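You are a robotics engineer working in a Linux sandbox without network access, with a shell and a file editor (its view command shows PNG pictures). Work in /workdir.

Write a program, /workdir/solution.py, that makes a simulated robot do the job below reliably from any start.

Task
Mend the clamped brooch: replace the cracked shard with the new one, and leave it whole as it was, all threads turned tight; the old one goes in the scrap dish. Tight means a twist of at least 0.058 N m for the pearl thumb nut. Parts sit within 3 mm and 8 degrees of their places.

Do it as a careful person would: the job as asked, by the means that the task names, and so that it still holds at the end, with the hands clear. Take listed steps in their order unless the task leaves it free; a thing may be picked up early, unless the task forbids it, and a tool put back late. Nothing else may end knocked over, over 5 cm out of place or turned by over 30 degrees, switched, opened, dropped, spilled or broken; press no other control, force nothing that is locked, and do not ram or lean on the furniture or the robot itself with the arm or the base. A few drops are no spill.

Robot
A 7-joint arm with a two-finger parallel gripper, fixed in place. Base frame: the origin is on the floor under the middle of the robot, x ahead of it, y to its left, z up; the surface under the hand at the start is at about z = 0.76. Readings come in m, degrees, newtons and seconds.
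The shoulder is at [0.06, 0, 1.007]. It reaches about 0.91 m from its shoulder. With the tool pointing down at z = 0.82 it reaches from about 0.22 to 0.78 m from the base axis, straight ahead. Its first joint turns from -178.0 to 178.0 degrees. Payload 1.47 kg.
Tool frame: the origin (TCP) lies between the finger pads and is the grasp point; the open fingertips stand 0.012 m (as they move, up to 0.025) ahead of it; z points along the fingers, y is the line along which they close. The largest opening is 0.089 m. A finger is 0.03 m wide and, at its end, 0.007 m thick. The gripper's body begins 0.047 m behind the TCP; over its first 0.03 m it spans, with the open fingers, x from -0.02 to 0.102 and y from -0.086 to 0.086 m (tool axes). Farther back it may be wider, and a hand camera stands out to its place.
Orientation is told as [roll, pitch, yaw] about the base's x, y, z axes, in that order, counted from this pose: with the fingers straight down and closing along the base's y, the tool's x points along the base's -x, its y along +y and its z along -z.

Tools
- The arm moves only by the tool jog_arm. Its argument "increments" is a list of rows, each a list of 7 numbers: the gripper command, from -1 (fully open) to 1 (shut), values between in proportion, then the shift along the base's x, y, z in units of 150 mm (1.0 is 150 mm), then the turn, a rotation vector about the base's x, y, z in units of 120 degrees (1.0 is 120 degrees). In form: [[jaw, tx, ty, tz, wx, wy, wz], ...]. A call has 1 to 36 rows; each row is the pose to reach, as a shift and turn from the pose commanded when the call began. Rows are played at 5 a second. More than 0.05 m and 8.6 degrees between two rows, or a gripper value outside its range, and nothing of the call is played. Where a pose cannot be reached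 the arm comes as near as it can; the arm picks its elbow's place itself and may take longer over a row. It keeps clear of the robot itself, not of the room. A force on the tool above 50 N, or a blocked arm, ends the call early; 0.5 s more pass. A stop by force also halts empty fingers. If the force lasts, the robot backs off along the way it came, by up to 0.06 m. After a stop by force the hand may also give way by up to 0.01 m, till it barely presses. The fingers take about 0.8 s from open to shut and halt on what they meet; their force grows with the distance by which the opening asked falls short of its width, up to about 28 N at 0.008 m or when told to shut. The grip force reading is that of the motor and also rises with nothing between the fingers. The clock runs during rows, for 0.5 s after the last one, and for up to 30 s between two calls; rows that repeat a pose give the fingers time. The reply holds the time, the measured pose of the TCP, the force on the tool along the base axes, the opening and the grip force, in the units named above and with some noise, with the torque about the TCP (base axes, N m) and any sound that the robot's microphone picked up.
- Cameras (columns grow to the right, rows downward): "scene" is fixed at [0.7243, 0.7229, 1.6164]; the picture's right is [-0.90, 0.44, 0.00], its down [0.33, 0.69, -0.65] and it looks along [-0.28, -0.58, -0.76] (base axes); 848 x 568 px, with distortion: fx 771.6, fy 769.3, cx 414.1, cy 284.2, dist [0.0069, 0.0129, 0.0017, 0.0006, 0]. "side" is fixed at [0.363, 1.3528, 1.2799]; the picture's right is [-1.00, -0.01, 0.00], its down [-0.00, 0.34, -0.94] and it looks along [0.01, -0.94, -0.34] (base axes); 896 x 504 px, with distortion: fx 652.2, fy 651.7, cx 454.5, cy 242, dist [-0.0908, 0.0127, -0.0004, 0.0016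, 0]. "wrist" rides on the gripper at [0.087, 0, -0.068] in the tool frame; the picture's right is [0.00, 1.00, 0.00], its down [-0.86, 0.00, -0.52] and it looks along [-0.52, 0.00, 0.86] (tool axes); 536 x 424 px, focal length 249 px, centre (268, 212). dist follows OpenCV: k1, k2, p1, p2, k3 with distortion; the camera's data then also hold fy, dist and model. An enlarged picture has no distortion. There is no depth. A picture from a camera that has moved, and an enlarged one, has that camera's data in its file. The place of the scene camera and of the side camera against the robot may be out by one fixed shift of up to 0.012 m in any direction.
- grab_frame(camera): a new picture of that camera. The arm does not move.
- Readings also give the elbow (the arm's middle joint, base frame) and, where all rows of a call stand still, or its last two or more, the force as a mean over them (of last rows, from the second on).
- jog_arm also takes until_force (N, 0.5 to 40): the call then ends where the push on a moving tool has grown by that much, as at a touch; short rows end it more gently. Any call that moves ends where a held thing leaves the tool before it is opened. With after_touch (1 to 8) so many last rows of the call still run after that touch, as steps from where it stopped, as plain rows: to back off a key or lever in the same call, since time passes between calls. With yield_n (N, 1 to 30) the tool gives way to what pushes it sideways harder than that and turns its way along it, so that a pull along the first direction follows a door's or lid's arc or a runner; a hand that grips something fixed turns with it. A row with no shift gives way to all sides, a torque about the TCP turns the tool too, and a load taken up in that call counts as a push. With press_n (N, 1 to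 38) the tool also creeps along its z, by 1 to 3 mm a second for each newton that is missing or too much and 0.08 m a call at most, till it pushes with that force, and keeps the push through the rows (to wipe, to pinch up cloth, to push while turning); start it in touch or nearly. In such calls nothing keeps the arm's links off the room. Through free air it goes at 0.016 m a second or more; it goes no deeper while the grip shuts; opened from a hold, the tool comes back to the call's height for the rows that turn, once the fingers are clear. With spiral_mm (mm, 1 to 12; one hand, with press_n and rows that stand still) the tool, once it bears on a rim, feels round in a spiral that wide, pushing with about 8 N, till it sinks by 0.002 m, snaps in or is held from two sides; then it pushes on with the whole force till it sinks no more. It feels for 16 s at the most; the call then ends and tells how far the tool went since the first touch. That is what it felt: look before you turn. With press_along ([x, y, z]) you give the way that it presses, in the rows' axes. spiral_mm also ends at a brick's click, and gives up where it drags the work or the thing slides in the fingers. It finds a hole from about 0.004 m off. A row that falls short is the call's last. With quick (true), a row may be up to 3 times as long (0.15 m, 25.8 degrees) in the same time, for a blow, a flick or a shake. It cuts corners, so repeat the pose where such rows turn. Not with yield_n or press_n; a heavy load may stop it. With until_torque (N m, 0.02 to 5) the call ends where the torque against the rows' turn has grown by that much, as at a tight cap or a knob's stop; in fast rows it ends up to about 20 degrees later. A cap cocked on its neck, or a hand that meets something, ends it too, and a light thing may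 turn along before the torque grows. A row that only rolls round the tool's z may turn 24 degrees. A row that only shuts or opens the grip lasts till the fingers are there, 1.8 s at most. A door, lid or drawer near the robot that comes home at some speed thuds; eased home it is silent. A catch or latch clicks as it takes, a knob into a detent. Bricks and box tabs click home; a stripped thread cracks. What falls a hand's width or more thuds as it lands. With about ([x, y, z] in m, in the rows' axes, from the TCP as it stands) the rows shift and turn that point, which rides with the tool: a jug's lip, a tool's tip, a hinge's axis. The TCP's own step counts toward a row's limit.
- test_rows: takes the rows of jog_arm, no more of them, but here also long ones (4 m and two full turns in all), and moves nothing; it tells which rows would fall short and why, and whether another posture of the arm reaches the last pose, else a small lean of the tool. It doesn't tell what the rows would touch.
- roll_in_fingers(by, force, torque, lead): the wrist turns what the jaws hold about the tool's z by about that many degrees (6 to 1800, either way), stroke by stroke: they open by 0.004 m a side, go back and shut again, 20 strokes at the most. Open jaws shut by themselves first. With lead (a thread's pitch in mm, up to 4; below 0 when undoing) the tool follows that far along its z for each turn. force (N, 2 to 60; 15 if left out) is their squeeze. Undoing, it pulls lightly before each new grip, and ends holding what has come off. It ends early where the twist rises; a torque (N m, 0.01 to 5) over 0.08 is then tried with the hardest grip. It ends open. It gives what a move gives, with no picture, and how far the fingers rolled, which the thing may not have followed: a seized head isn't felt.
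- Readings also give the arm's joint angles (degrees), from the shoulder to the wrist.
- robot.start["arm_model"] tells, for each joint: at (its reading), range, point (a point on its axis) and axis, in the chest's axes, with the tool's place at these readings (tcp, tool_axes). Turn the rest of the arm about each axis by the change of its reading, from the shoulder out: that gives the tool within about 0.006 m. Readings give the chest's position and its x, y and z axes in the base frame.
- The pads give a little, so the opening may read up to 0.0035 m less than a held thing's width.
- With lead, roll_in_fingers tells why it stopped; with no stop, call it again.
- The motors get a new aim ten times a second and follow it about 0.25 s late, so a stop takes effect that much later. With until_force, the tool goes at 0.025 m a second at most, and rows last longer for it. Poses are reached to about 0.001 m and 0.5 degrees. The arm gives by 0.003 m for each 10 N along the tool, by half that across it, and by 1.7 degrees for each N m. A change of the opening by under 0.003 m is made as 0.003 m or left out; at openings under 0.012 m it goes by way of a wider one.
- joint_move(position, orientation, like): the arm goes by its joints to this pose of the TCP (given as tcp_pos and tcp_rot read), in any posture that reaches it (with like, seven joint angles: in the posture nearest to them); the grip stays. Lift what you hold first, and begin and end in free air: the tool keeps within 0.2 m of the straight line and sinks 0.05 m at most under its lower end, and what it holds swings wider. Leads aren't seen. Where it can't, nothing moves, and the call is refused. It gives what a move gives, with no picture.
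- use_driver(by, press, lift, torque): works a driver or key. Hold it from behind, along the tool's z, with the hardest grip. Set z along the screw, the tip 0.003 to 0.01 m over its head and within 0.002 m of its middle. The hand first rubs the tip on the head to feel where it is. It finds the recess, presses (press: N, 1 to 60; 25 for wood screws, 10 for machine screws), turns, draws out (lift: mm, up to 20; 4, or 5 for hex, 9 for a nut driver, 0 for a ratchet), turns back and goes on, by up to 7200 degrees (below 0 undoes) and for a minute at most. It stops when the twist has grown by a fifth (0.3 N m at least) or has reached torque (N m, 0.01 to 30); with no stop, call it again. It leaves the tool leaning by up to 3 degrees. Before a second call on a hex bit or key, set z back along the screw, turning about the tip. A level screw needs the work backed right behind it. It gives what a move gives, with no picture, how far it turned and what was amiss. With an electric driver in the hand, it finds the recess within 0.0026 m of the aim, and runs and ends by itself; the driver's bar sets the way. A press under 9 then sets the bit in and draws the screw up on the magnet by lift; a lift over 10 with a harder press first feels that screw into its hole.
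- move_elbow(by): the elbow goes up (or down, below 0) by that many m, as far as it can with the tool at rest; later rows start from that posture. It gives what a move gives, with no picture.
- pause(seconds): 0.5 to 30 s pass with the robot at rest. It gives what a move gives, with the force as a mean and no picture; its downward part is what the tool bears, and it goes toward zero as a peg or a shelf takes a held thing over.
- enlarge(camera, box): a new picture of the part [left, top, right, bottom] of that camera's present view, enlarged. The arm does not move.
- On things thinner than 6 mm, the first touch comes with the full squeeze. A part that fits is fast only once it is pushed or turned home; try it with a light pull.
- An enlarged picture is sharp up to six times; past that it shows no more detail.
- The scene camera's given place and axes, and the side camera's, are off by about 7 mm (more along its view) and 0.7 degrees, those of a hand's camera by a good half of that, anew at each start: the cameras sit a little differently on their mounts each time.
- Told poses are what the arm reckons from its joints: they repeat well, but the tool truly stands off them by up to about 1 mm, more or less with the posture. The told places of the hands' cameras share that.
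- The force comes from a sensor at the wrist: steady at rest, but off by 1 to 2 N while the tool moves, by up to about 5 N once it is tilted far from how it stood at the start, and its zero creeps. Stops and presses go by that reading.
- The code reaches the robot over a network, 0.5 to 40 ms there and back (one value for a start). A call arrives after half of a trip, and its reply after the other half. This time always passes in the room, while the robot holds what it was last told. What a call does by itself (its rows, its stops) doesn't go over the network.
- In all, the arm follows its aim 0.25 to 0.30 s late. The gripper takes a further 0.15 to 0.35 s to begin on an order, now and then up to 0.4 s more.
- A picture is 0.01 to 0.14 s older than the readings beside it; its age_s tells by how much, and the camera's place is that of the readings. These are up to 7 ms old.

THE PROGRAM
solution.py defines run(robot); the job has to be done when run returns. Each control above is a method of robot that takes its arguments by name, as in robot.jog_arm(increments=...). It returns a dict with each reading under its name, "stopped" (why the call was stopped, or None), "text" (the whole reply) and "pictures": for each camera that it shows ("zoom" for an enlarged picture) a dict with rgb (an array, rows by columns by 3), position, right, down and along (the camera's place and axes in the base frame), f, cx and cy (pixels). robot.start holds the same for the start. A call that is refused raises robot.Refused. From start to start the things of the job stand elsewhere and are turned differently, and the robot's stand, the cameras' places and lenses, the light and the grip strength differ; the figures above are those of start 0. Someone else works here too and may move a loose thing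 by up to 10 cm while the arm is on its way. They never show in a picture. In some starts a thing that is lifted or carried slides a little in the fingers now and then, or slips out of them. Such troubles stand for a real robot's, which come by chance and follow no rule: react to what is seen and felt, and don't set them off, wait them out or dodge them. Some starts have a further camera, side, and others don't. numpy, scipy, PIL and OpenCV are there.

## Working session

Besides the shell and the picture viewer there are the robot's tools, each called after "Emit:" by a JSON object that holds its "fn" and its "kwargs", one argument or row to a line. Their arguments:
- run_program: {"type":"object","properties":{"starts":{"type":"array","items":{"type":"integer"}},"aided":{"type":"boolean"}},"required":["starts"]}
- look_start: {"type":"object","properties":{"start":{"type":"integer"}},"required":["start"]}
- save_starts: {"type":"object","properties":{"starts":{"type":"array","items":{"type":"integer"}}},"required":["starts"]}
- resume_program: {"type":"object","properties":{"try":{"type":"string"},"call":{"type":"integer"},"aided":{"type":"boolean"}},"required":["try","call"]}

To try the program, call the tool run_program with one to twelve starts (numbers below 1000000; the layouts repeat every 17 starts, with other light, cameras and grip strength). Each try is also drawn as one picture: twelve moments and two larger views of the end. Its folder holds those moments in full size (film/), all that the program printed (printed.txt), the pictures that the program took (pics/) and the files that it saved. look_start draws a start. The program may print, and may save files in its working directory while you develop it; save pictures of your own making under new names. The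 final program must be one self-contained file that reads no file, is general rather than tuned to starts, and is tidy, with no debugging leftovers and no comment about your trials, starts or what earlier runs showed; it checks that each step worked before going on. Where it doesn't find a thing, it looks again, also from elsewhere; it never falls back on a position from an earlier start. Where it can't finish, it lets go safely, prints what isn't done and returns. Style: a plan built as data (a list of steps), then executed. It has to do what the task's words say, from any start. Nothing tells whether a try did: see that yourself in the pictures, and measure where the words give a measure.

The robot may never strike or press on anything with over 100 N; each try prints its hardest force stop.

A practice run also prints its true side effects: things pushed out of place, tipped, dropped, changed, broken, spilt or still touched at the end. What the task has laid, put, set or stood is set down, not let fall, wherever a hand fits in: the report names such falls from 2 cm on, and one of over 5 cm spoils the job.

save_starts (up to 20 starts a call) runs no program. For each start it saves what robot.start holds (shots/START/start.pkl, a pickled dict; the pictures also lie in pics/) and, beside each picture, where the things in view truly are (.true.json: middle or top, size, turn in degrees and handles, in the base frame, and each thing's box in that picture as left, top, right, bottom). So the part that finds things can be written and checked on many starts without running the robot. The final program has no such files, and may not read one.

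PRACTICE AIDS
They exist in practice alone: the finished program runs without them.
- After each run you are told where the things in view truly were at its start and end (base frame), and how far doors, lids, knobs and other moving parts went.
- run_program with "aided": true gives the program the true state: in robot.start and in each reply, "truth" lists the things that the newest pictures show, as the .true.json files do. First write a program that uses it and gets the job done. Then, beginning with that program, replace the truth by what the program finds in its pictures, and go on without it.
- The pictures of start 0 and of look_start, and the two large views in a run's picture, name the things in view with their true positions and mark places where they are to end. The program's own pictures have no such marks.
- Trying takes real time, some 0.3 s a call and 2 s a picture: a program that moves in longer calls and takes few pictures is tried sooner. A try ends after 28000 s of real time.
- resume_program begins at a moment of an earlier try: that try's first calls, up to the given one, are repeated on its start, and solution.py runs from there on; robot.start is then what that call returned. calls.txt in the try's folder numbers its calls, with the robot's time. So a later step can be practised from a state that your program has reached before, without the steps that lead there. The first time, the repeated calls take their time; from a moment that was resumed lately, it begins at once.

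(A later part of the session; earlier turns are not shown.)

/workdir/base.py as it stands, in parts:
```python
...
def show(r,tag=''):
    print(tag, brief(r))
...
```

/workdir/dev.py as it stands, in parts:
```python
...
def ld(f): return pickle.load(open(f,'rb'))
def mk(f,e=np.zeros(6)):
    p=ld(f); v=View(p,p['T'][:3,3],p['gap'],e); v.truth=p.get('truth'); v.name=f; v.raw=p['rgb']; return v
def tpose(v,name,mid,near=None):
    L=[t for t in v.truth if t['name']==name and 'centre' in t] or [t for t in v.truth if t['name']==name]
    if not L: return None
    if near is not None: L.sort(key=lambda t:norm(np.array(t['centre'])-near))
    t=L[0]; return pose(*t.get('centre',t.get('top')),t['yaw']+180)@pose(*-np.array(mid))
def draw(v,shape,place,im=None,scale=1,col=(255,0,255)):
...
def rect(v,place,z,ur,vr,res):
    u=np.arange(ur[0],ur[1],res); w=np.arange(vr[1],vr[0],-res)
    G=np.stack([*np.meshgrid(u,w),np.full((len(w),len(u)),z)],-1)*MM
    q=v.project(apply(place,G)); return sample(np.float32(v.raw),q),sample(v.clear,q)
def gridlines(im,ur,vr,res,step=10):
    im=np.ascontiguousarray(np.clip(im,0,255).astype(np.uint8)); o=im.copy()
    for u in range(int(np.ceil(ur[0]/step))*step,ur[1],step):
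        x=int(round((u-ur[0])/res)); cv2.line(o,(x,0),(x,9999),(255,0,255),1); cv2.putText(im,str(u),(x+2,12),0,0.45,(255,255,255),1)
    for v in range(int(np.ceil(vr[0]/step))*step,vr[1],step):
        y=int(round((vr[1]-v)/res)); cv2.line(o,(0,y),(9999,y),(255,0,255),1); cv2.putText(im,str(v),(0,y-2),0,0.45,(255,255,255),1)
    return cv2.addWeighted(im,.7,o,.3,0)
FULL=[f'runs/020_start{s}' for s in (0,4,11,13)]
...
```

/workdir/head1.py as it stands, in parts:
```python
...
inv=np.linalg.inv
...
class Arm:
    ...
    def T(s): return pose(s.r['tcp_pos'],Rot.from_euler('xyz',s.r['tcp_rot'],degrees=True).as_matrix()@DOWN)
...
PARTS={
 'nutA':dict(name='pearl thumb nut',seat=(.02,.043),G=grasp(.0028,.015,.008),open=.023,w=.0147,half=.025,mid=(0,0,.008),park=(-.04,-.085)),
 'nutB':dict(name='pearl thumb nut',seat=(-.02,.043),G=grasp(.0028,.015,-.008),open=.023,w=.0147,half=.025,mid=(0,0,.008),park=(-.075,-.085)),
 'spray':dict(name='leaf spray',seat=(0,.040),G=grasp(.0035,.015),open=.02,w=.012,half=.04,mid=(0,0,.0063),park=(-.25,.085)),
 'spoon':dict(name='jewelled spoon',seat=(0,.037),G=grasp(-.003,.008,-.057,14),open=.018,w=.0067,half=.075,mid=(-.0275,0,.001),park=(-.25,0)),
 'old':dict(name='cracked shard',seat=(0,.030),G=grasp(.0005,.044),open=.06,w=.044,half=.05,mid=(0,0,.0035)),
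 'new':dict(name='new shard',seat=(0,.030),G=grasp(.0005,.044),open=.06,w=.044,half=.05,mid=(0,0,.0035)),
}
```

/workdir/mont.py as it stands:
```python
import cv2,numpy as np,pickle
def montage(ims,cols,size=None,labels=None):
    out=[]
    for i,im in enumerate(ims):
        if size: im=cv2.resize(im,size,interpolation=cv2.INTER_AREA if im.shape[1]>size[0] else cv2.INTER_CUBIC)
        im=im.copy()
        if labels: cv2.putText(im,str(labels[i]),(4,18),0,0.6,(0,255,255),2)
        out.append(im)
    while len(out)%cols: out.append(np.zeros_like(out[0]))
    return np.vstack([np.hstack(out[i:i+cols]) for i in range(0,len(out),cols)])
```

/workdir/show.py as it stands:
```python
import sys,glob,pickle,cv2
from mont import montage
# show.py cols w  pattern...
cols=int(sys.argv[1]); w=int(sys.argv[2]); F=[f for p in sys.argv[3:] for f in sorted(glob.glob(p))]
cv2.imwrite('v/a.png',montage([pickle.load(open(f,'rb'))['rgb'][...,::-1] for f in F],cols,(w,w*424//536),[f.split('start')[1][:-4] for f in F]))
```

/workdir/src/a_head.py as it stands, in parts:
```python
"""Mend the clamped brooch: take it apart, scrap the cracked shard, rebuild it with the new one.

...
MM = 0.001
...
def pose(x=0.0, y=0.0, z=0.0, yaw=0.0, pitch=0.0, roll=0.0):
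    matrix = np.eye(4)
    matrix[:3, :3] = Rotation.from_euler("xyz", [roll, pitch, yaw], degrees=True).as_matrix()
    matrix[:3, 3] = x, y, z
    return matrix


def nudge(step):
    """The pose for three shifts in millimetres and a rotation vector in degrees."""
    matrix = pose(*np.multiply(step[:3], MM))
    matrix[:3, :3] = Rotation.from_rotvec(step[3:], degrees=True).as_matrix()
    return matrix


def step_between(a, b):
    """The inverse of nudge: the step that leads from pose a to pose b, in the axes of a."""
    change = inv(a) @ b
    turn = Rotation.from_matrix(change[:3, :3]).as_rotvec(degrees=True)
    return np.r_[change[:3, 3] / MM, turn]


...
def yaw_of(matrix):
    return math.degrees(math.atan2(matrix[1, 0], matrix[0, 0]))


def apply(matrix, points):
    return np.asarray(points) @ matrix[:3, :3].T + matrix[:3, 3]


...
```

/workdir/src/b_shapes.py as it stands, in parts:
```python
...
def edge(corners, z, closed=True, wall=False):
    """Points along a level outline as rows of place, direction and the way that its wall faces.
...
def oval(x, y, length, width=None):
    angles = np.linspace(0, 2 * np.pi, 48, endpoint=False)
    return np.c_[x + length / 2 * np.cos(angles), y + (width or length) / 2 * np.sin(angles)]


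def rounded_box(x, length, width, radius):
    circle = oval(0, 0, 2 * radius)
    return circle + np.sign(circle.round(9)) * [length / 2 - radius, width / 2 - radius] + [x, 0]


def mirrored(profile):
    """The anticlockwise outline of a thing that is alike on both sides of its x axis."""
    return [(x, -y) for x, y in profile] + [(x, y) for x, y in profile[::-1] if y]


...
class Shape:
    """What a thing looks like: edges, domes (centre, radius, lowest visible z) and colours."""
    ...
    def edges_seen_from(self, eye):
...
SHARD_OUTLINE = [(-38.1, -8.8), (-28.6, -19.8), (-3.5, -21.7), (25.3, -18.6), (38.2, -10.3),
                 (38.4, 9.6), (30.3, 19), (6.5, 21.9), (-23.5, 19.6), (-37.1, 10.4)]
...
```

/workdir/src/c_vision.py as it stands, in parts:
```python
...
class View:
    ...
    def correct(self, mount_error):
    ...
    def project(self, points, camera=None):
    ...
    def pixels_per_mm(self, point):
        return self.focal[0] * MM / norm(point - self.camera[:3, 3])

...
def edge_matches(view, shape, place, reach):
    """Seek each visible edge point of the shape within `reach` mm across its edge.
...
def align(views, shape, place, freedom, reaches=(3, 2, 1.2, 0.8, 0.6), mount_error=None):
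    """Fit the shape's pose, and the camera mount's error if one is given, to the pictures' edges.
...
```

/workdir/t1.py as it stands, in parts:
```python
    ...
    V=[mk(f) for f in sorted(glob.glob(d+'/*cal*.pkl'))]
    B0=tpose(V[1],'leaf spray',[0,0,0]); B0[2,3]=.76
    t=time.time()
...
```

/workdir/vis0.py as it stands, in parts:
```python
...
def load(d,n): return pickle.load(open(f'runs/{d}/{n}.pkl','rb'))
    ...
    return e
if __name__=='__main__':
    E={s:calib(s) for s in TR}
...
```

View /workdir/v/a.png

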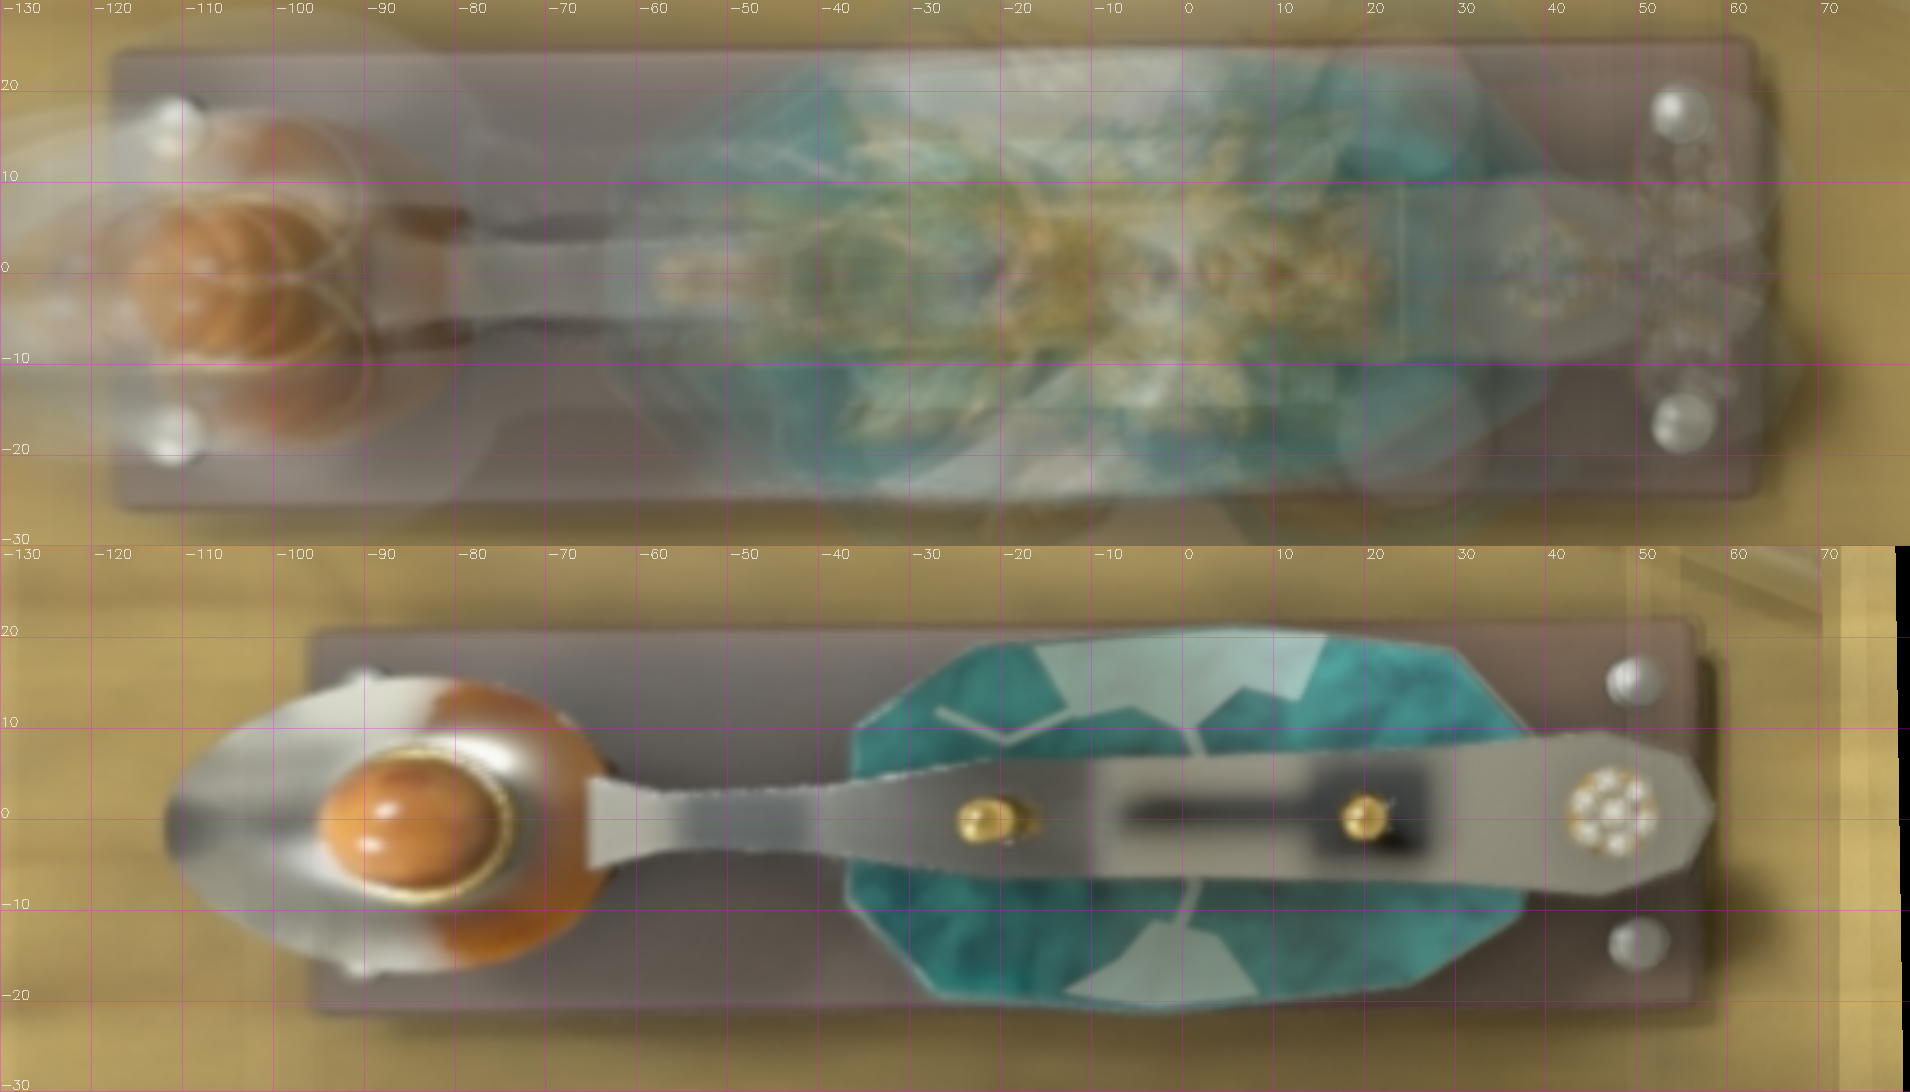

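```bash
cd /workdir && cat > t2.py <<'EOF'
from dev import *
CAL=ld('CAL.pkl')
def avg(pats,z,ur,vr,res,dirs=FULL,name=None,step=10):
    S=0;W=0
    for d in dirs:
        B,e=CAL[d]; B=B@pose(yaw=.58)
        for p in pats:
            for f in glob.glob(d+'/*'+p+'*.pkl'):
                v=mk(f,e); X=B
                if name: X=tpose(v,name,[0,0,0]); X[2,3]=.76
                im,m=rect(v,X,z,ur,vr,res); S=S+im*m[...,None]; W=W+m[...,None]
    return gridlines(255*(S/(W+1e-6)/255)[...,::-1]**.8,ur,vr,res,step)
a=avg(['014_pre_spray'],42.5,(-36,36),(-24,24),.075,step=5); b=avg(['cal1'],42.5,(-36,36),(-24,24),.075,step=5)
c=avg(['024_dish'],16,(-72,72),(-48,48),.15,FULL[:1],'scrap dish'); d=avg(['on_new'],36.9,(-48,48),(-32,32),.1)
cv2.imwrite('v/a.png',montage([a,b,c,d],2,(960,640)))
EOF
export OMP_NUM_THREADS=1 OPENBLAS_NUM_THREADS=1; python3 t2.py
```

```text
(no output)
```

View /workdir/v/a.png

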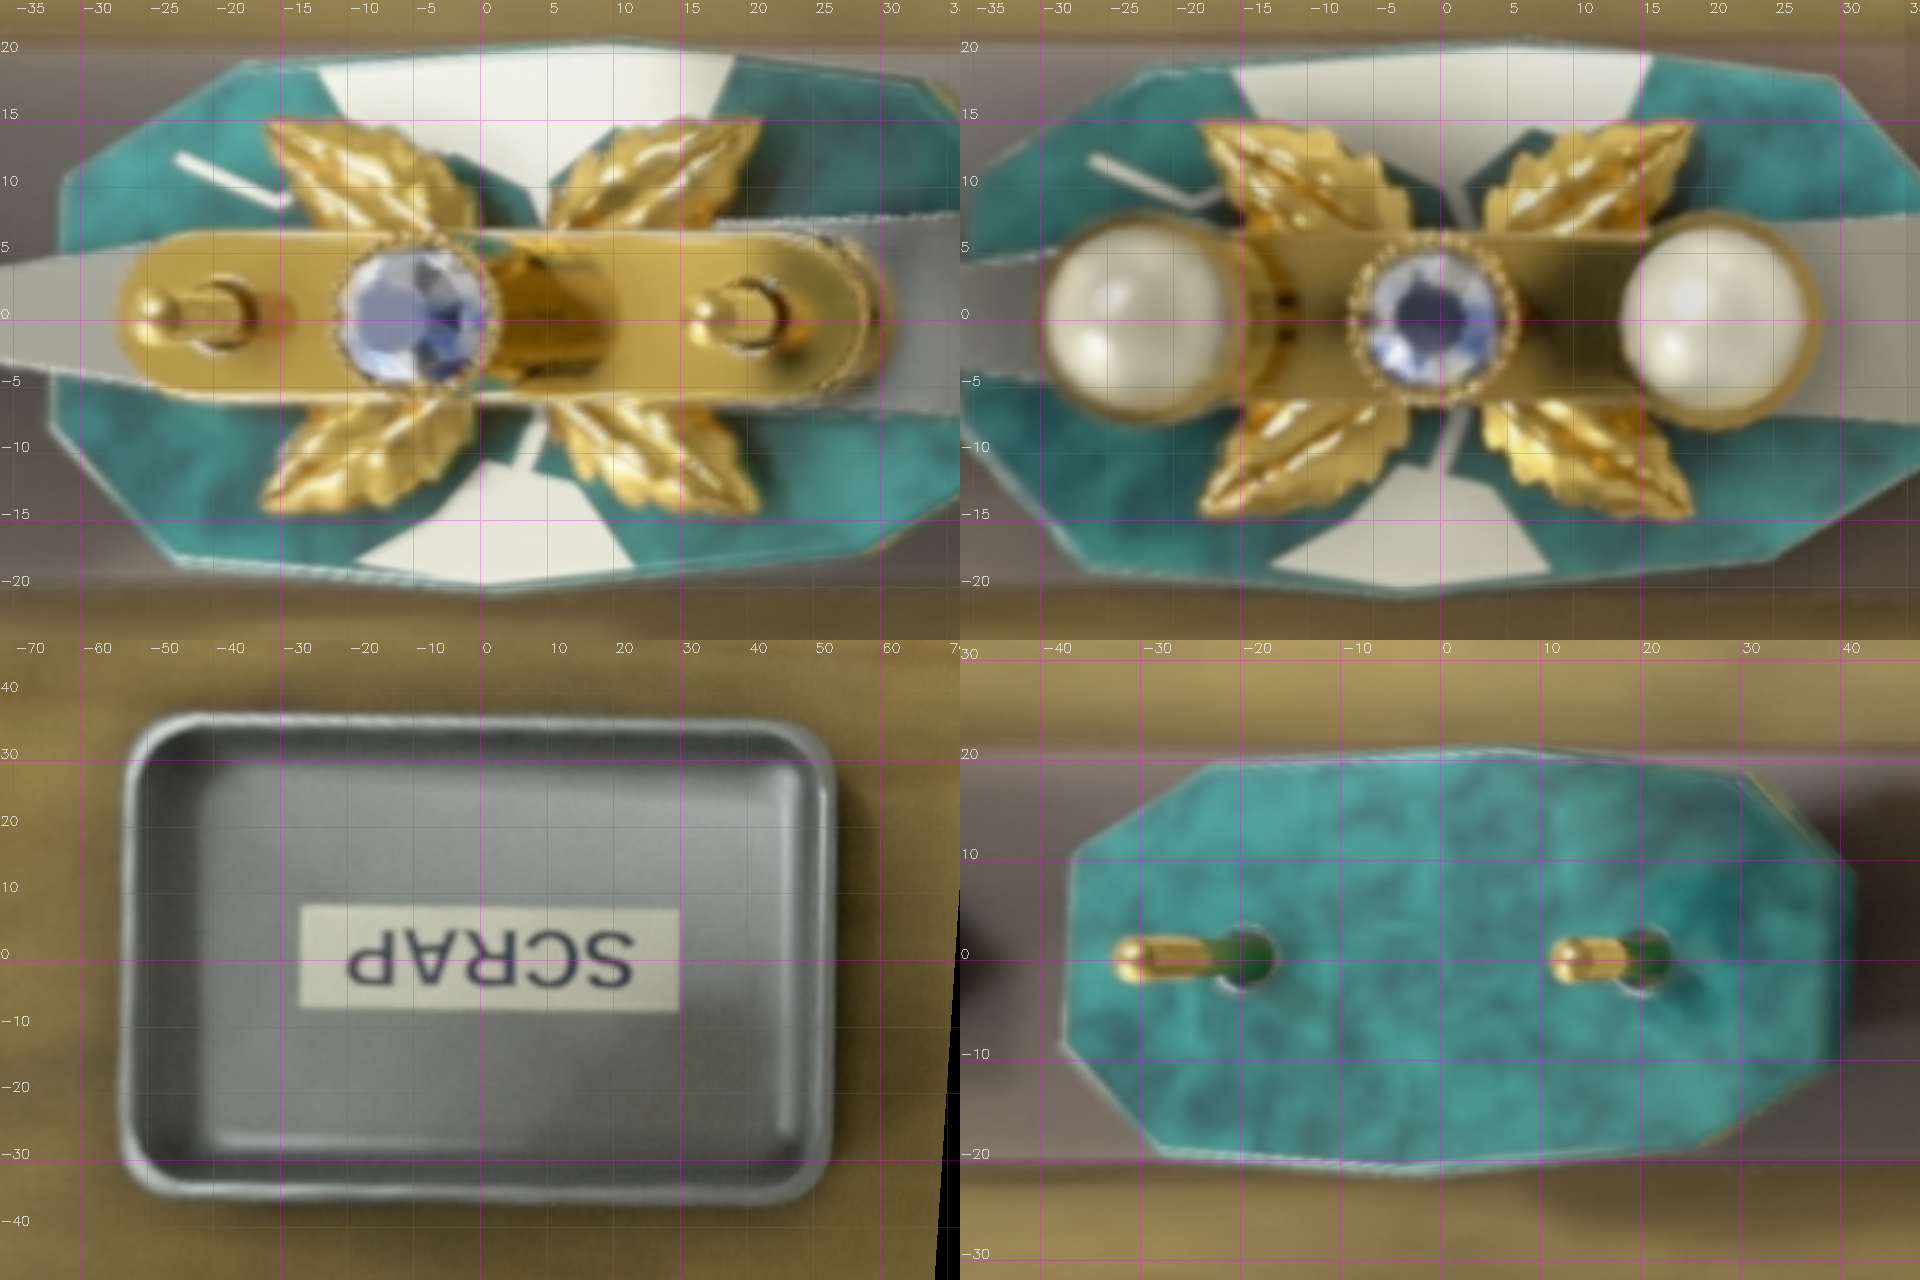

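```bash
cd /workdir
cat > fitshape.py <<'EOF'
from dev import *
import dev,os
from scipy.spatial import cKDTree
P0=dict(sz=6.7,sb=0.3,hd=5.6,
 bx=-27.5,bl=181,bw=50,bz=11,s0=-110.5,s1=55,sv=17,sd=6.5,sdz=12.5,
 pr=6.1,pz=9.7,nd=14.5,nz=11.5,nb=14.5,pd=11.8,
 hz=2.3,w42=3.5,w20=6.3,w0=6.5,w30=7.5,w45=9,w54=6,tip=58,neckz=1.5,w56=3.3,
 oz=1.0,o0=-112,o1=5,o2=9.5,o3=13.5,o4=15.8,o5=16,o6=14,o7=9.5,ax=-84,al=20,aw=16.5,az=0.,fx=47,fd=9.5,fz=3.5,
 gl=56.5,gw=12.6,gz=2.7,gh=5.4,jd=10,jz=10.5,lz=0.5,kd=12.4,kz=10.,
 dl=108,dw=74,dr=10,dz=15.5,lbl=52,lbw=16,lbz=3.5)
c,s=np.cos(np.radians(-.58)),np.sin(np.radians(-.58))
for i,(x,y) in enumerate(SHARD_OUTLINE): P0[f'x{i}']=c*x-s*y; P0[f'y{i}']=s*x+c*y
for i,(x,y) in enumerate([(3.3,7.5),(3.5,9.5),(6.5,12.5),(11,14.6),(18.7,14.9),(17.5,10.5),(15.5,7.5)]): P0[f'lx{i}']=x; P0[f'ly{i}']=y
if os.path.exists('P.pkl'): P0.update(ld('P.pkl'))
def lifted(edges,x=0,z=0): return [e+np.r_[x*MM,0,z*MM,np.zeros(6)] for e in edges]
def build(P):
    g=type('G',(),P); out=[(P[f'x{i}'],P[f'y{i}']) for i in range(10)]
    holes=lambda d,z:[edge(oval(x,0,d),z) for x in(-20,20)]
    shard=[edge(out,g.sz),edge(out,g.sb,wall=True)]
    spoon=[edge(mirrored([(-42,g.w42),(-20,g.w20),(0,g.w0),(30,g.w30),(45,g.w45),(54,g.w54),(g.tip,0)]),g.hz,closed=False),
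       edge([(-56,g.w56),(-42,g.w42)],g.neckz,closed=False),edge([(-56,-g.w56),(-42,-g.w42)],g.neckz,closed=False),
       edge(mirrored([(-66,g.o7),(-73,g.o6),(-81,g.o5),(-88,g.o4),(-97,g.o3),(-105,g.o2),(-110,g.o1),(g.o0,0)]),g.oz,closed=False),
       edge(oval(g.ax,0,g.al,g.aw),g.az),edge(oval(g.fx,0,g.fd),g.fz)]
    leaf=np.array([(P[f'lx{i}'],P[f'ly{i}']) for i in range(7)])
    leaves=[edge(leaf*[a,b],g.lz,closed=False) for a in(1,-1) for b in(1,-1)]
    jewel=[edge(oval(0,0,g.jd),g.jz),edge(oval(0,0,g.kd),g.kz)]
    bar=[edge(rounded_box(0,g.gl,g.gw,g.gw/2),g.gz)]
    nut=[edge(oval(0,0,g.nd),g.nz,wall=True),edge(oval(0,0,g.pd),g.nz,wall=True)]
    base=[edge(rounded_box(g.bx,g.bl,g.bw,2),g.bz)]+[edge(oval(x,y,g.sd),g.sdz) for x in(g.s0,g.s1) for y in(-g.sv,g.sv)]
    dome=lambda x,z:((x,0,g.pz+z),g.pr,z+11)
    return dict(shard=Shape(shard+holes(g.hd,g.sz)),spoon=Shape(spoon+holes(g.gh,g.hz)),spray=Shape(leaves+jewel+bar+holes(g.gh,g.gz)),
      nut=Shape(nut+[edge(oval(0,0,g.nb),0,wall=True)],domes=[dome(0,0)]),
      dish=Shape([edge(rounded_box(0,g.dl,g.dw,g.dr),g.dz),edge(rounded_box(0,g.lbl,g.lbw,.1),g.lbz)]),
      brooch=Shape(base+lifted(shard,0,30)+lifted(spoon,0,37)+lifted(leaves+jewel,0,40)+lifted(nut,20,43)+lifted(nut,-20,43),domes=[dome(20,43),dome(-20,43)]))
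MID=dict(nut=('pearl thumb nut',(0,0,.008)),spray=('leaf spray',(0,0,.0063)),spoon=('jewelled spoon',(-.0275,0,.001)),old=('cracked shard',(0,0,.0035)),new=('new shard',(0,0,.0035)),dish=('scrap dish',(0,0,0)))
def truepose(v,k):
    n,m=MID[k.rstrip('AB')]; X=tpose(v,n,[0,0,0],apply(v.tool,[{'nutA':-.008,'nutB':.008}.get(k,0),0,.02]))
    if k=='spoon' and X[2,3]<.77: X=X@pose(pitch=2.1)
    return X@pose(*-np.array(m))
def kind(k): return {'old':'shard','new':'shard'}.get(k,k.rstrip('AB'))
if __name__=='__main__':
  CAL=ld('CAL.pkl'); P=dict(P0); names=list(P)
  items=[]
  for r,d in enumerate(FULL):
    B,e=CAL[d]
    for f in sorted(glob.glob(d+'/*.pkl')):
        tag=os.path.basename(f)[4:-4]; st,_,k=tag.partition('_')
        if tag.startswith('cal'): items.append([r,mk(f,e),'brooch',None])
        elif tag in('dish',) or (st in('pre','put','on') and not (st=='on' and 'nut' in k) and tag!='put_old'):
            k=k or 'dish'; v=mk(f,e); X=truepose(v,k)
            z=X[2,3]-.76; lv=[0,.002,.011,.03,.037,.04] if k=='spoon' else [0,.011,.03,.037,.04]; X[2,3]=.76+min(lv,key=lambda a:abs(a-z))
            if k=='spoon' and z<.01: X[2,3]=.762
            if k=='dish': X[2,3]=.76
            items.append([r,v,kind(k),X])
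  Bs=[CAL[d][0] for d in FULL]; Es=[CAL[d][1].copy() for d in FULL]
  for it,reach in enumerate((2,1.5,1,.8,.8,.6,.6)):
    S=build(P); DS=[]
    for n in names:
        DS.append(build({**P,n:P[n]+1e-3}))
    N=len(names)+9*4+3*len(items); H=np.zeros((N,N)); b=np.zeros(N); sc={}
    for j,(r,v,k,X) in enumerate(items):
        v.correct(Es[r]); X=Bs[r] if X is None else X
        if it==0 and k!='brooch': X=items[j][3]=align([v],S[k],X,[5,5,0,0,0,0 if k=='nut' else 5])[0]
        pts,found,nr,w=edge_matches(v,S[k],X,reach); eye=apply(inv(X),v.camera[:3,3]); ppm=v.pixels_per_mm(X[:3,3])
        res=lambda p,X=X,cam=None:((v.project(apply(X,p),cam)-found)*nr).sum(1)/ppm
        r0=res(pts); w0=w; w=w/(1+(r0/(.3*reach))**2); cols=[];idx=[]
        sc.setdefault(k,[]).append((w0*np.exp(-(r0/.4)**2/2)).mean())
        for i,D in enumerate(DS):
            q=D[k].edges_seen_from(eye)[0]; dd,ii=cKDTree(q).query(pts); q=np.where((dd<5e-6)[:,None],q[ii],pts)
            cols.append((res(q)-r0)/1e-3); idx.append(i)
        o=len(names)+9*r
        for i in range(6): cols.append((res(pts,X,v.told@nudge(Es[r]+1e-3*np.eye(6)[i]))-r0)/1e-3); idx.append(o+i)
        for i,a in enumerate((0,1,5)): cols.append((res(pts,X@nudge(1e-3*np.eye(6)[a]))-r0)/1e-3); idx.append(o+6+i if k=='brooch' else len(names)+36+3*j+i)
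        J=np.array(cols); H[np.ix_(idx,idx)]+=J*w@J.T; b[idx]+=J@(w*r0)
    x=-np.linalg.solve(H+np.diag(np.r_[np.full(len(names),3.),np.full(N-len(names),.3)]),b)
    for i,n in enumerate(names): P[n]+=x[i]
    st=lambda a:nudge([a[0],a[1],0,0,0,a[2]])
    for r in range(4): o=len(names)+9*r; Es[r]+=x[o:o+6]; Bs[r]=Bs[r]@st(x[o+6:o+9])
    for j,I in enumerate(items):
        if I[3] is not None: I[3]=I[3]@st(x[len(names)+36+3*j:][:3])
    print(it,{k:round(float(np.mean(v)),3) for k,v in sc.items()})
  print({k:round(float(v),2) for k,v in P.items()})
  for r,d in enumerate(FULL): print(d,Bs[r][:2,3]*1000,yaw_of(Bs[r]),Es[r]); CAL[d]=(Bs[r],Es[r])
  pickle.dump(CAL,open('CAL.pkl','wb')); pickle.dump(P,open('P.pkl','wb'))
  ims=[];seen={}
  for r,v,k,X in items:
    if r==0 and seen.setdefault(k,0)<(1 if k in('dish','brooch','nut','shard','spoon','spray') else 0): seen[k]+=1; ims.append(draw(v,S[k],Bs[r] if X is None else X,scale=1.5))
  cv2.imwrite('v/a.png',montage(ims,3,(640,506)))
EOF
export OMP_NUM_THREADS=1 OPENBLAS_NUM_THREADS=1; time python3 fitshape.py
```

```text
0 {'brooch': 0.435, 'nut': 0.683, 'spray': 0.726, 'spoon': 0.666, 'dish': 0.513, 'shard': 0.871}
1 {'brooch': 0.555, 'nut': 0.746, 'spray': 0.796, 'spoon': 0.807, 'dish': 0.82, 'shard': 0.891}
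2 {'brooch': 0.608, 'nut': 0.851, 'spray': 0.827, 'spoon': 0.835, 'dish': 0.832, 'shard': 0.895}
3 {'brooch': 0.628, 'nut': 0.96, 'spray': 0.837, 'spoon': 0.847, 'dish': 0.831, 'shard': 0.895}
4 {'brooch': 0.637, 'nut': 0.988, 'spray': 0.84, 'spoon': 0.85, 'dish': 0.832, 'shard': 0.896}
5 {'brooch': 0.635, 'nut': 0.991, 'spray': 0.838, 'spoon': 0.852, 'dish': 0.834, 'shard': 0.895}
6 {'brooch': 0.637, 'nut': 0.992, 'spray': 0.839, 'spoon': 0.855, 'dish': 0.834, 'shard': 0.897}
{'sz': 6.58, 'sb': 0.52, 'hd': 5.53, 'bx': -27.59, 'bl': 181.66, 'bw': 50.07, 'bz': 12.33, 's0': -110.67, 's1': 54.86, 'sv': 16.9, 'sd': 6.43, 'sdz': 13.34, 'pr': 6.68, 'pz': 9.4, 'nd': 12.5, 'nz': 10.45, 'nb': 14.95, 'pd': 12.48, 'hz': 2.67, 'w42': 3.64, 'w20': 6.7, 'w0': 6.65, 'w30': 7.58, 'w45': 9.1, 'w54': 6.74, 'tip': 58.34, 'neckz': 2.5, 'w56': 3.34, 'oz': 2.79, 'o0': -112.86, 'o1': 6.43, 'o2': 10.49, 'o3': 14.25, 'o4': 16.17, 'o5': 16.25, 'o6': 14.45, 'o7': 10.1, 'ax': -86.39, 'al': 21.57, 'aw': 17.14, 'az': -0.32, 'fx': 47.01, 'fd': 9.85, 'fz': 2.8, 'gl': 56.85, 'gw': 13.1, 'gz': 2.2, 'gh': 4.86, 'jd': 10.15, 'jz': 10.06, 'lz': -0.05, 'kd': 11.91, 'kz': 9.62, 'dl': 107.92, 'dw': 73.08, 'dr': 9.64, 'dz': 15.07, 'lbl': 51.99, 'lbw': 16.3, 'lbz': 3.42, 'x0': -38.81, 'y0': -9.16, 'x1': -28.67, 'y1': -19.93, 'x2': -3.56, 'y2': -21.88, 'x3': 24.92, 'y3': -18.9, 'x4': 37.79, 'y4': -10.99, 'x5': 38.64, 'y5': 9.38, 'x6': 29.94, 'y6': 18.83, 'x7': 6.79, 'y7': 21.74, 'x8': -23.89, 'y8': 19.76, 'x9': -37.75, 'y9': 10.74, 'lx0': 2.69, 'ly0': 7.59, 'lx1': 3.09, 'ly1': 9.26, 'lx2': 5.71, 'ly2': 12.09, 'lx3': 9.55, 'ly3': 14.44, 'lx4': 19.67, 'ly4': 15.54, 'lx5': 16.78, 'ly5': 9.44, 'lx6': 15.46, 'ly6': 7.53}
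runs/020_start0 [450.07 362.73] 89.8034886049282 [-1.02  0.29 -5.3  -0.54 -0.21  0.53]
runs/020_start4 [400.04 462.76] 89.90487820380133 [-0.66 -1.    1.55  0.12  0.57  0.04]
runs/020_start11 [646.52 -60.55] 44.76040617645536 [ 0.43 -3.41 -7.18 -0.4  -0.22 -0.08]
runs/020_start13 [450.28 413.14] 89.92028947034024 [-2.62 -4.07 -6.12  0.32  0.26 -0.29]
real	0m33.607s
user	0m32.375s
sys	0m1.229s
```

View /workdir/v/a.png

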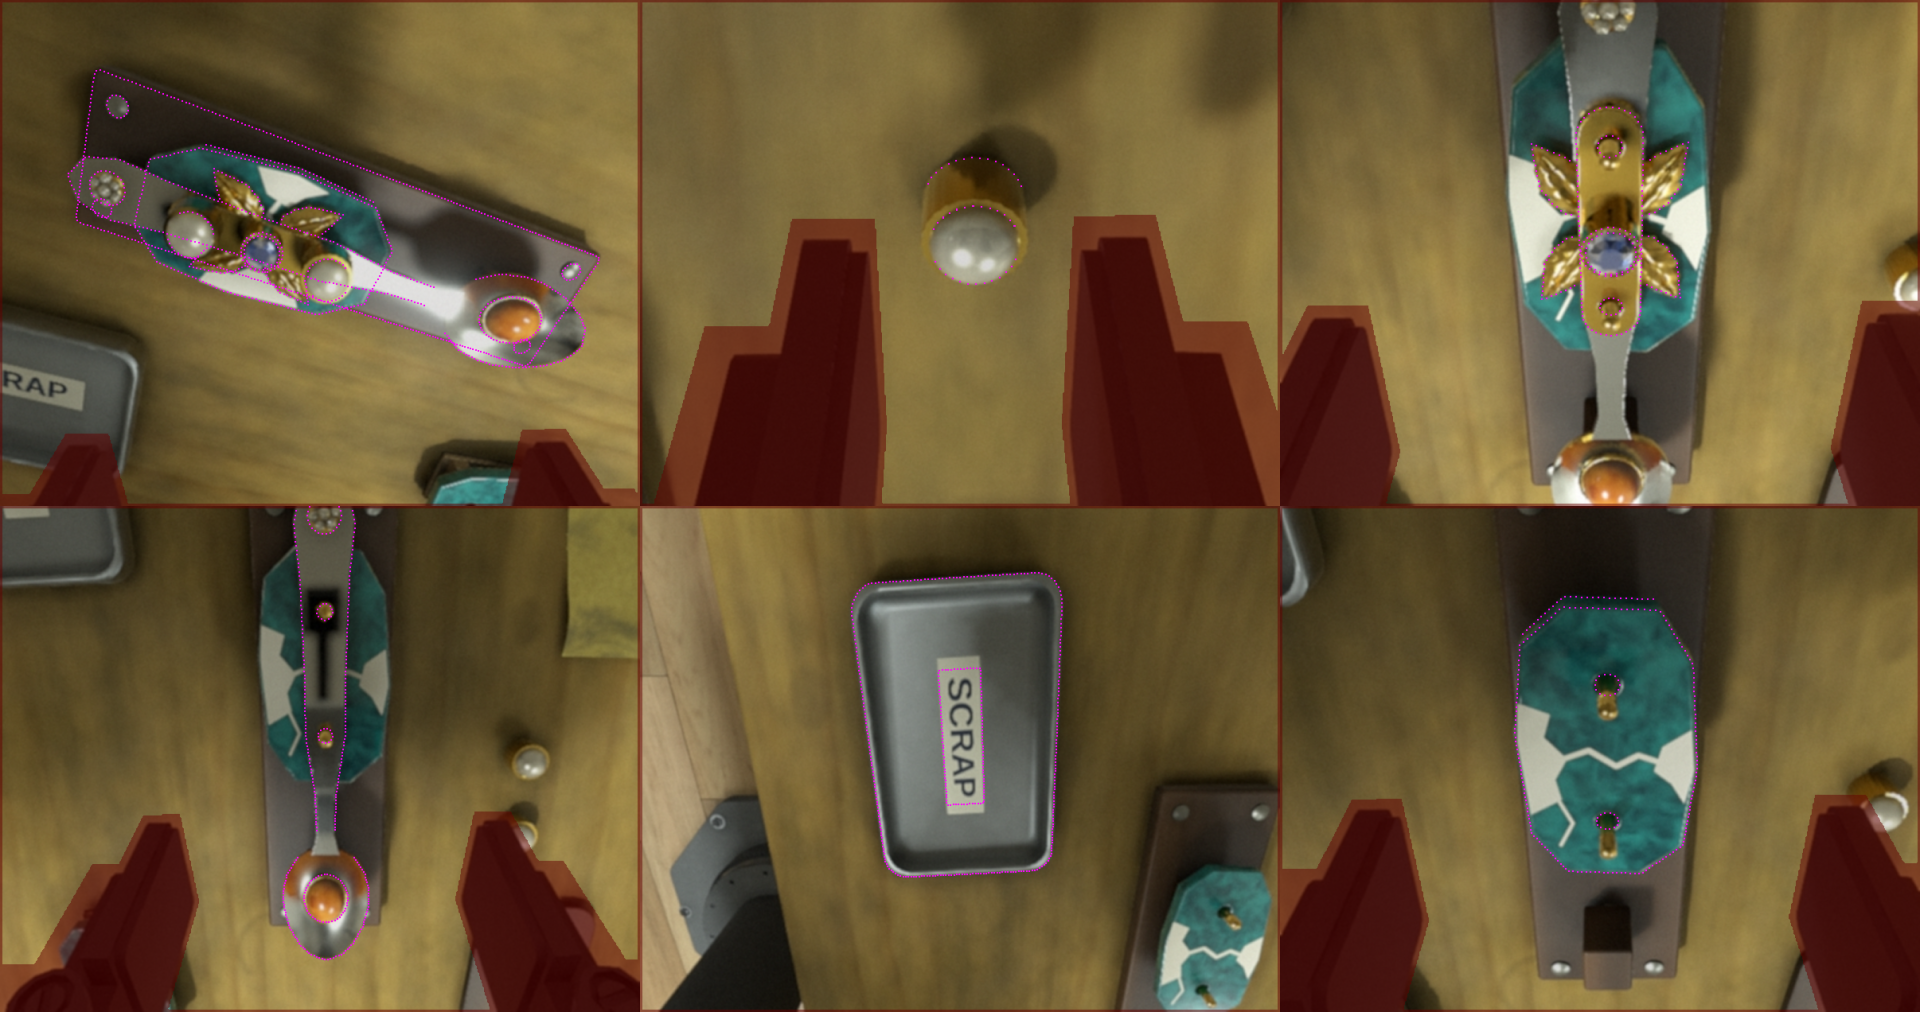

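```bash
cd /workdir && export OMP_NUM_THREADS=1 OPENBLAS_NUM_THREADS=1; python3 -c "
import pickle
P=pickle.load(open('P.pkl','rb')); P.update(lbl=59,nd=14.9); pickle.dump(P,open('P.pkl','wb'))"; sed -i 's/enumerate((2,1.5,1,.8,.8,.6,.6))/enumerate((.7,.6,.6,.6,.6))/' fitshape.py; python3 fitshape.py | tail -6; grep FEEL runs/020_start4/log.txt; cat > t2.py <<'EOF'
from fitshape import *
CAL=ld('CAL.pkl'); S=build(P0)
for d in FULL:
    B,e=CAL[d]; print(d)
    for f in sorted(glob.glob(d+'/*cal*')):
        v=mk(f,e); X,_,s=align([v],S['brooch'],B,FLAT,(1,.6,.6)); print('  ',step_between(B,X)[[0,1,5]],round(s,2),end='')
    print()
    for f in sorted(glob.glob(d+'/*nut*.pkl')):
        st,k=os.path.basename(f)[4:-4].split('_')
        if st not in('grip','hover','pre'): continue
        v=mk(f,e); T=truepose(v,k)
        if st!='hover': T[2,3]=.76; X,_,s=align([v],S['nut'],T,[3,3,0,0,0,0])
        else: T[2,3]=v.tool[2,3]-h; X,_,s=align([v],S['nut'],T,[3,3,0,0,0,0])
        if st=='grip': h=v.tool[2,3]-.76
        print('    ',st,k,(inv(v.tool)@X)[:3,3]*1000,X[:2,3]*1000,round(s,2))
EOF
python3 t2.py
```

```text
4 {'brooch': 0.638, 'nut': 0.987, 'spray': 0.84, 'spoon': 0.865, 'dish': 0.893, 'shard': 0.897}
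{'sz': 6.59, 'sb': 0.57, 'hd': 5.45, 'bx': -27.63, 'bl': 181.57, 'bw': 50.12, 'bz': 12.45, 's0': -110.71, 's1': 54.82, 'sv': 16.91, 'sd': 6.42, 'sdz': 13.41, 'pr': 6.74, 'pz': 9.3, 'nd': 14.91, 'nz': 10.47, 'nb': 14.97, 'pd': 12.49, 'hz': 2.68, 'w42': 3.66, 'w20': 6.69, 'w0': 6.65, 'w30': 7.59, 'w45': 9.1, 'w54': 6.73, 'tip': 58.32, 'neckz': 2.5, 'w56': 3.35, 'oz': 2.81, 'o0': -112.99, 'o1': 6.55, 'o2': 10.54, 'o3': 14.29, 'o4': 16.17, 'o5': 16.26, 'o6': 14.42, 'o7': 10.04, 'ax': -87.09, 'al': 21.55, 'aw': 17.76, 'az': -1.03, 'fx': 46.97, 'fd': 9.89, 'fz': 2.7, 'gl': 56.89, 'gw': 13.11, 'gz': 2.18, 'gh': 4.83, 'jd': 10.17, 'jz': 10.05, 'lz': -0.04, 'kd': 11.82, 'kz': 9.49, 'dl': 108.09, 'dw': 73.18, 'dr': 9.63, 'dz': 14.79, 'lbl': 60.08, 'lbw': 16.26, 'lbz': 4.0, 'x0': -38.86, 'y0': -9.17, 'x1': -28.71, 'y1': -19.95, 'x2': -3.3, 'y2': -21.92, 'x3': 24.93, 'y3': -18.89, 'x4': 37.77, 'y4': -10.98, 'x5': 38.64, 'y5': 9.33, 'x6': 29.96, 'y6': 18.79, 'x7': 6.66, 'y7': 21.76, 'x8': -23.93, 'y8': 19.76, 'x9': -37.79, 'y9': 10.75, 'lx0': 2.69, 'ly0': 7.59, 'lx1': 3.09, 'ly1': 9.27, 'lx2': 5.7, 'ly2': 12.07, 'lx3': 9.52, 'ly3': 14.44, 'lx4': 19.7, 'ly4': 15.54, 'lx5': 16.55, 'ly5': 9.0, 'lx6': 15.41, 'ly6': 7.56}
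runs/020_start0 [450.06 362.77] 89.81028677384286 [-1.04  0.27 -5.35 -0.55 -0.21  0.54]
runs/020_start4 [400.03 462.79] 89.92053948525016 [-0.66 -1.03  1.51  0.11  0.57  0.03]
runs/020_start11 [646.54 -60.51] 44.77207602521178 [ 0.46 -3.47 -7.23 -0.42 -0.23 -0.08]
runs/020_start13 [450.25 413.17] 89.9479893679479 [-2.64 -4.12 -6.16  0.3   0.26 -0.3 ]
FEEL nutA -40 [ 0.23  0.01 -0.2 ] [0.7, -1.1, 0.1]
FEEL nutA 40 [-0.19  0.03 -0.5 ] [-0.2, -0.2, 0.2]
FEEL nutB -40 [0.24 0.24 0.  ] [-0.1, 0.5, 0.2]
FEEL nutB 40 [-0.2   0.43  0.2 ] [0.2, 0.3, 0.2]
runs/020_start0
   [-0.04  0.04  0.01] 0.56   [-0.06 -0.03 -0.01] 0.63   [-0.14 -0.01 -0.03] 0.63   [ 0.17 -0.    0.07] 0.66   [0.1  0.01 0.  ] 0.69Traceback (most recent call last):
  File "/workdir/t2.py", line 6, in <module>
    v=mk(f,e); X,_,s=align([v],S['brooch'],B,FLAT,(1,.6,.6)); print('  ',step_between(B,X)[[0,1,5]],round(s,2),end='')
  File "/workdir/dev.py", line 6, in mk
    p=ld(f); v=View(p,p['T'][:3,3],p['gap'],e); v.truth=p.get('truth'); v.name=f; v.raw=p['rgb']; return v
  File "/workdir/dev.py", line 4, in ld
    def ld(f): return pickle.load(open(f,'rb'))
                      ~~~~~~~~~~~^^^^^^^^^^^^^^
_pickle.UnpicklingError: could not find MARK
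```

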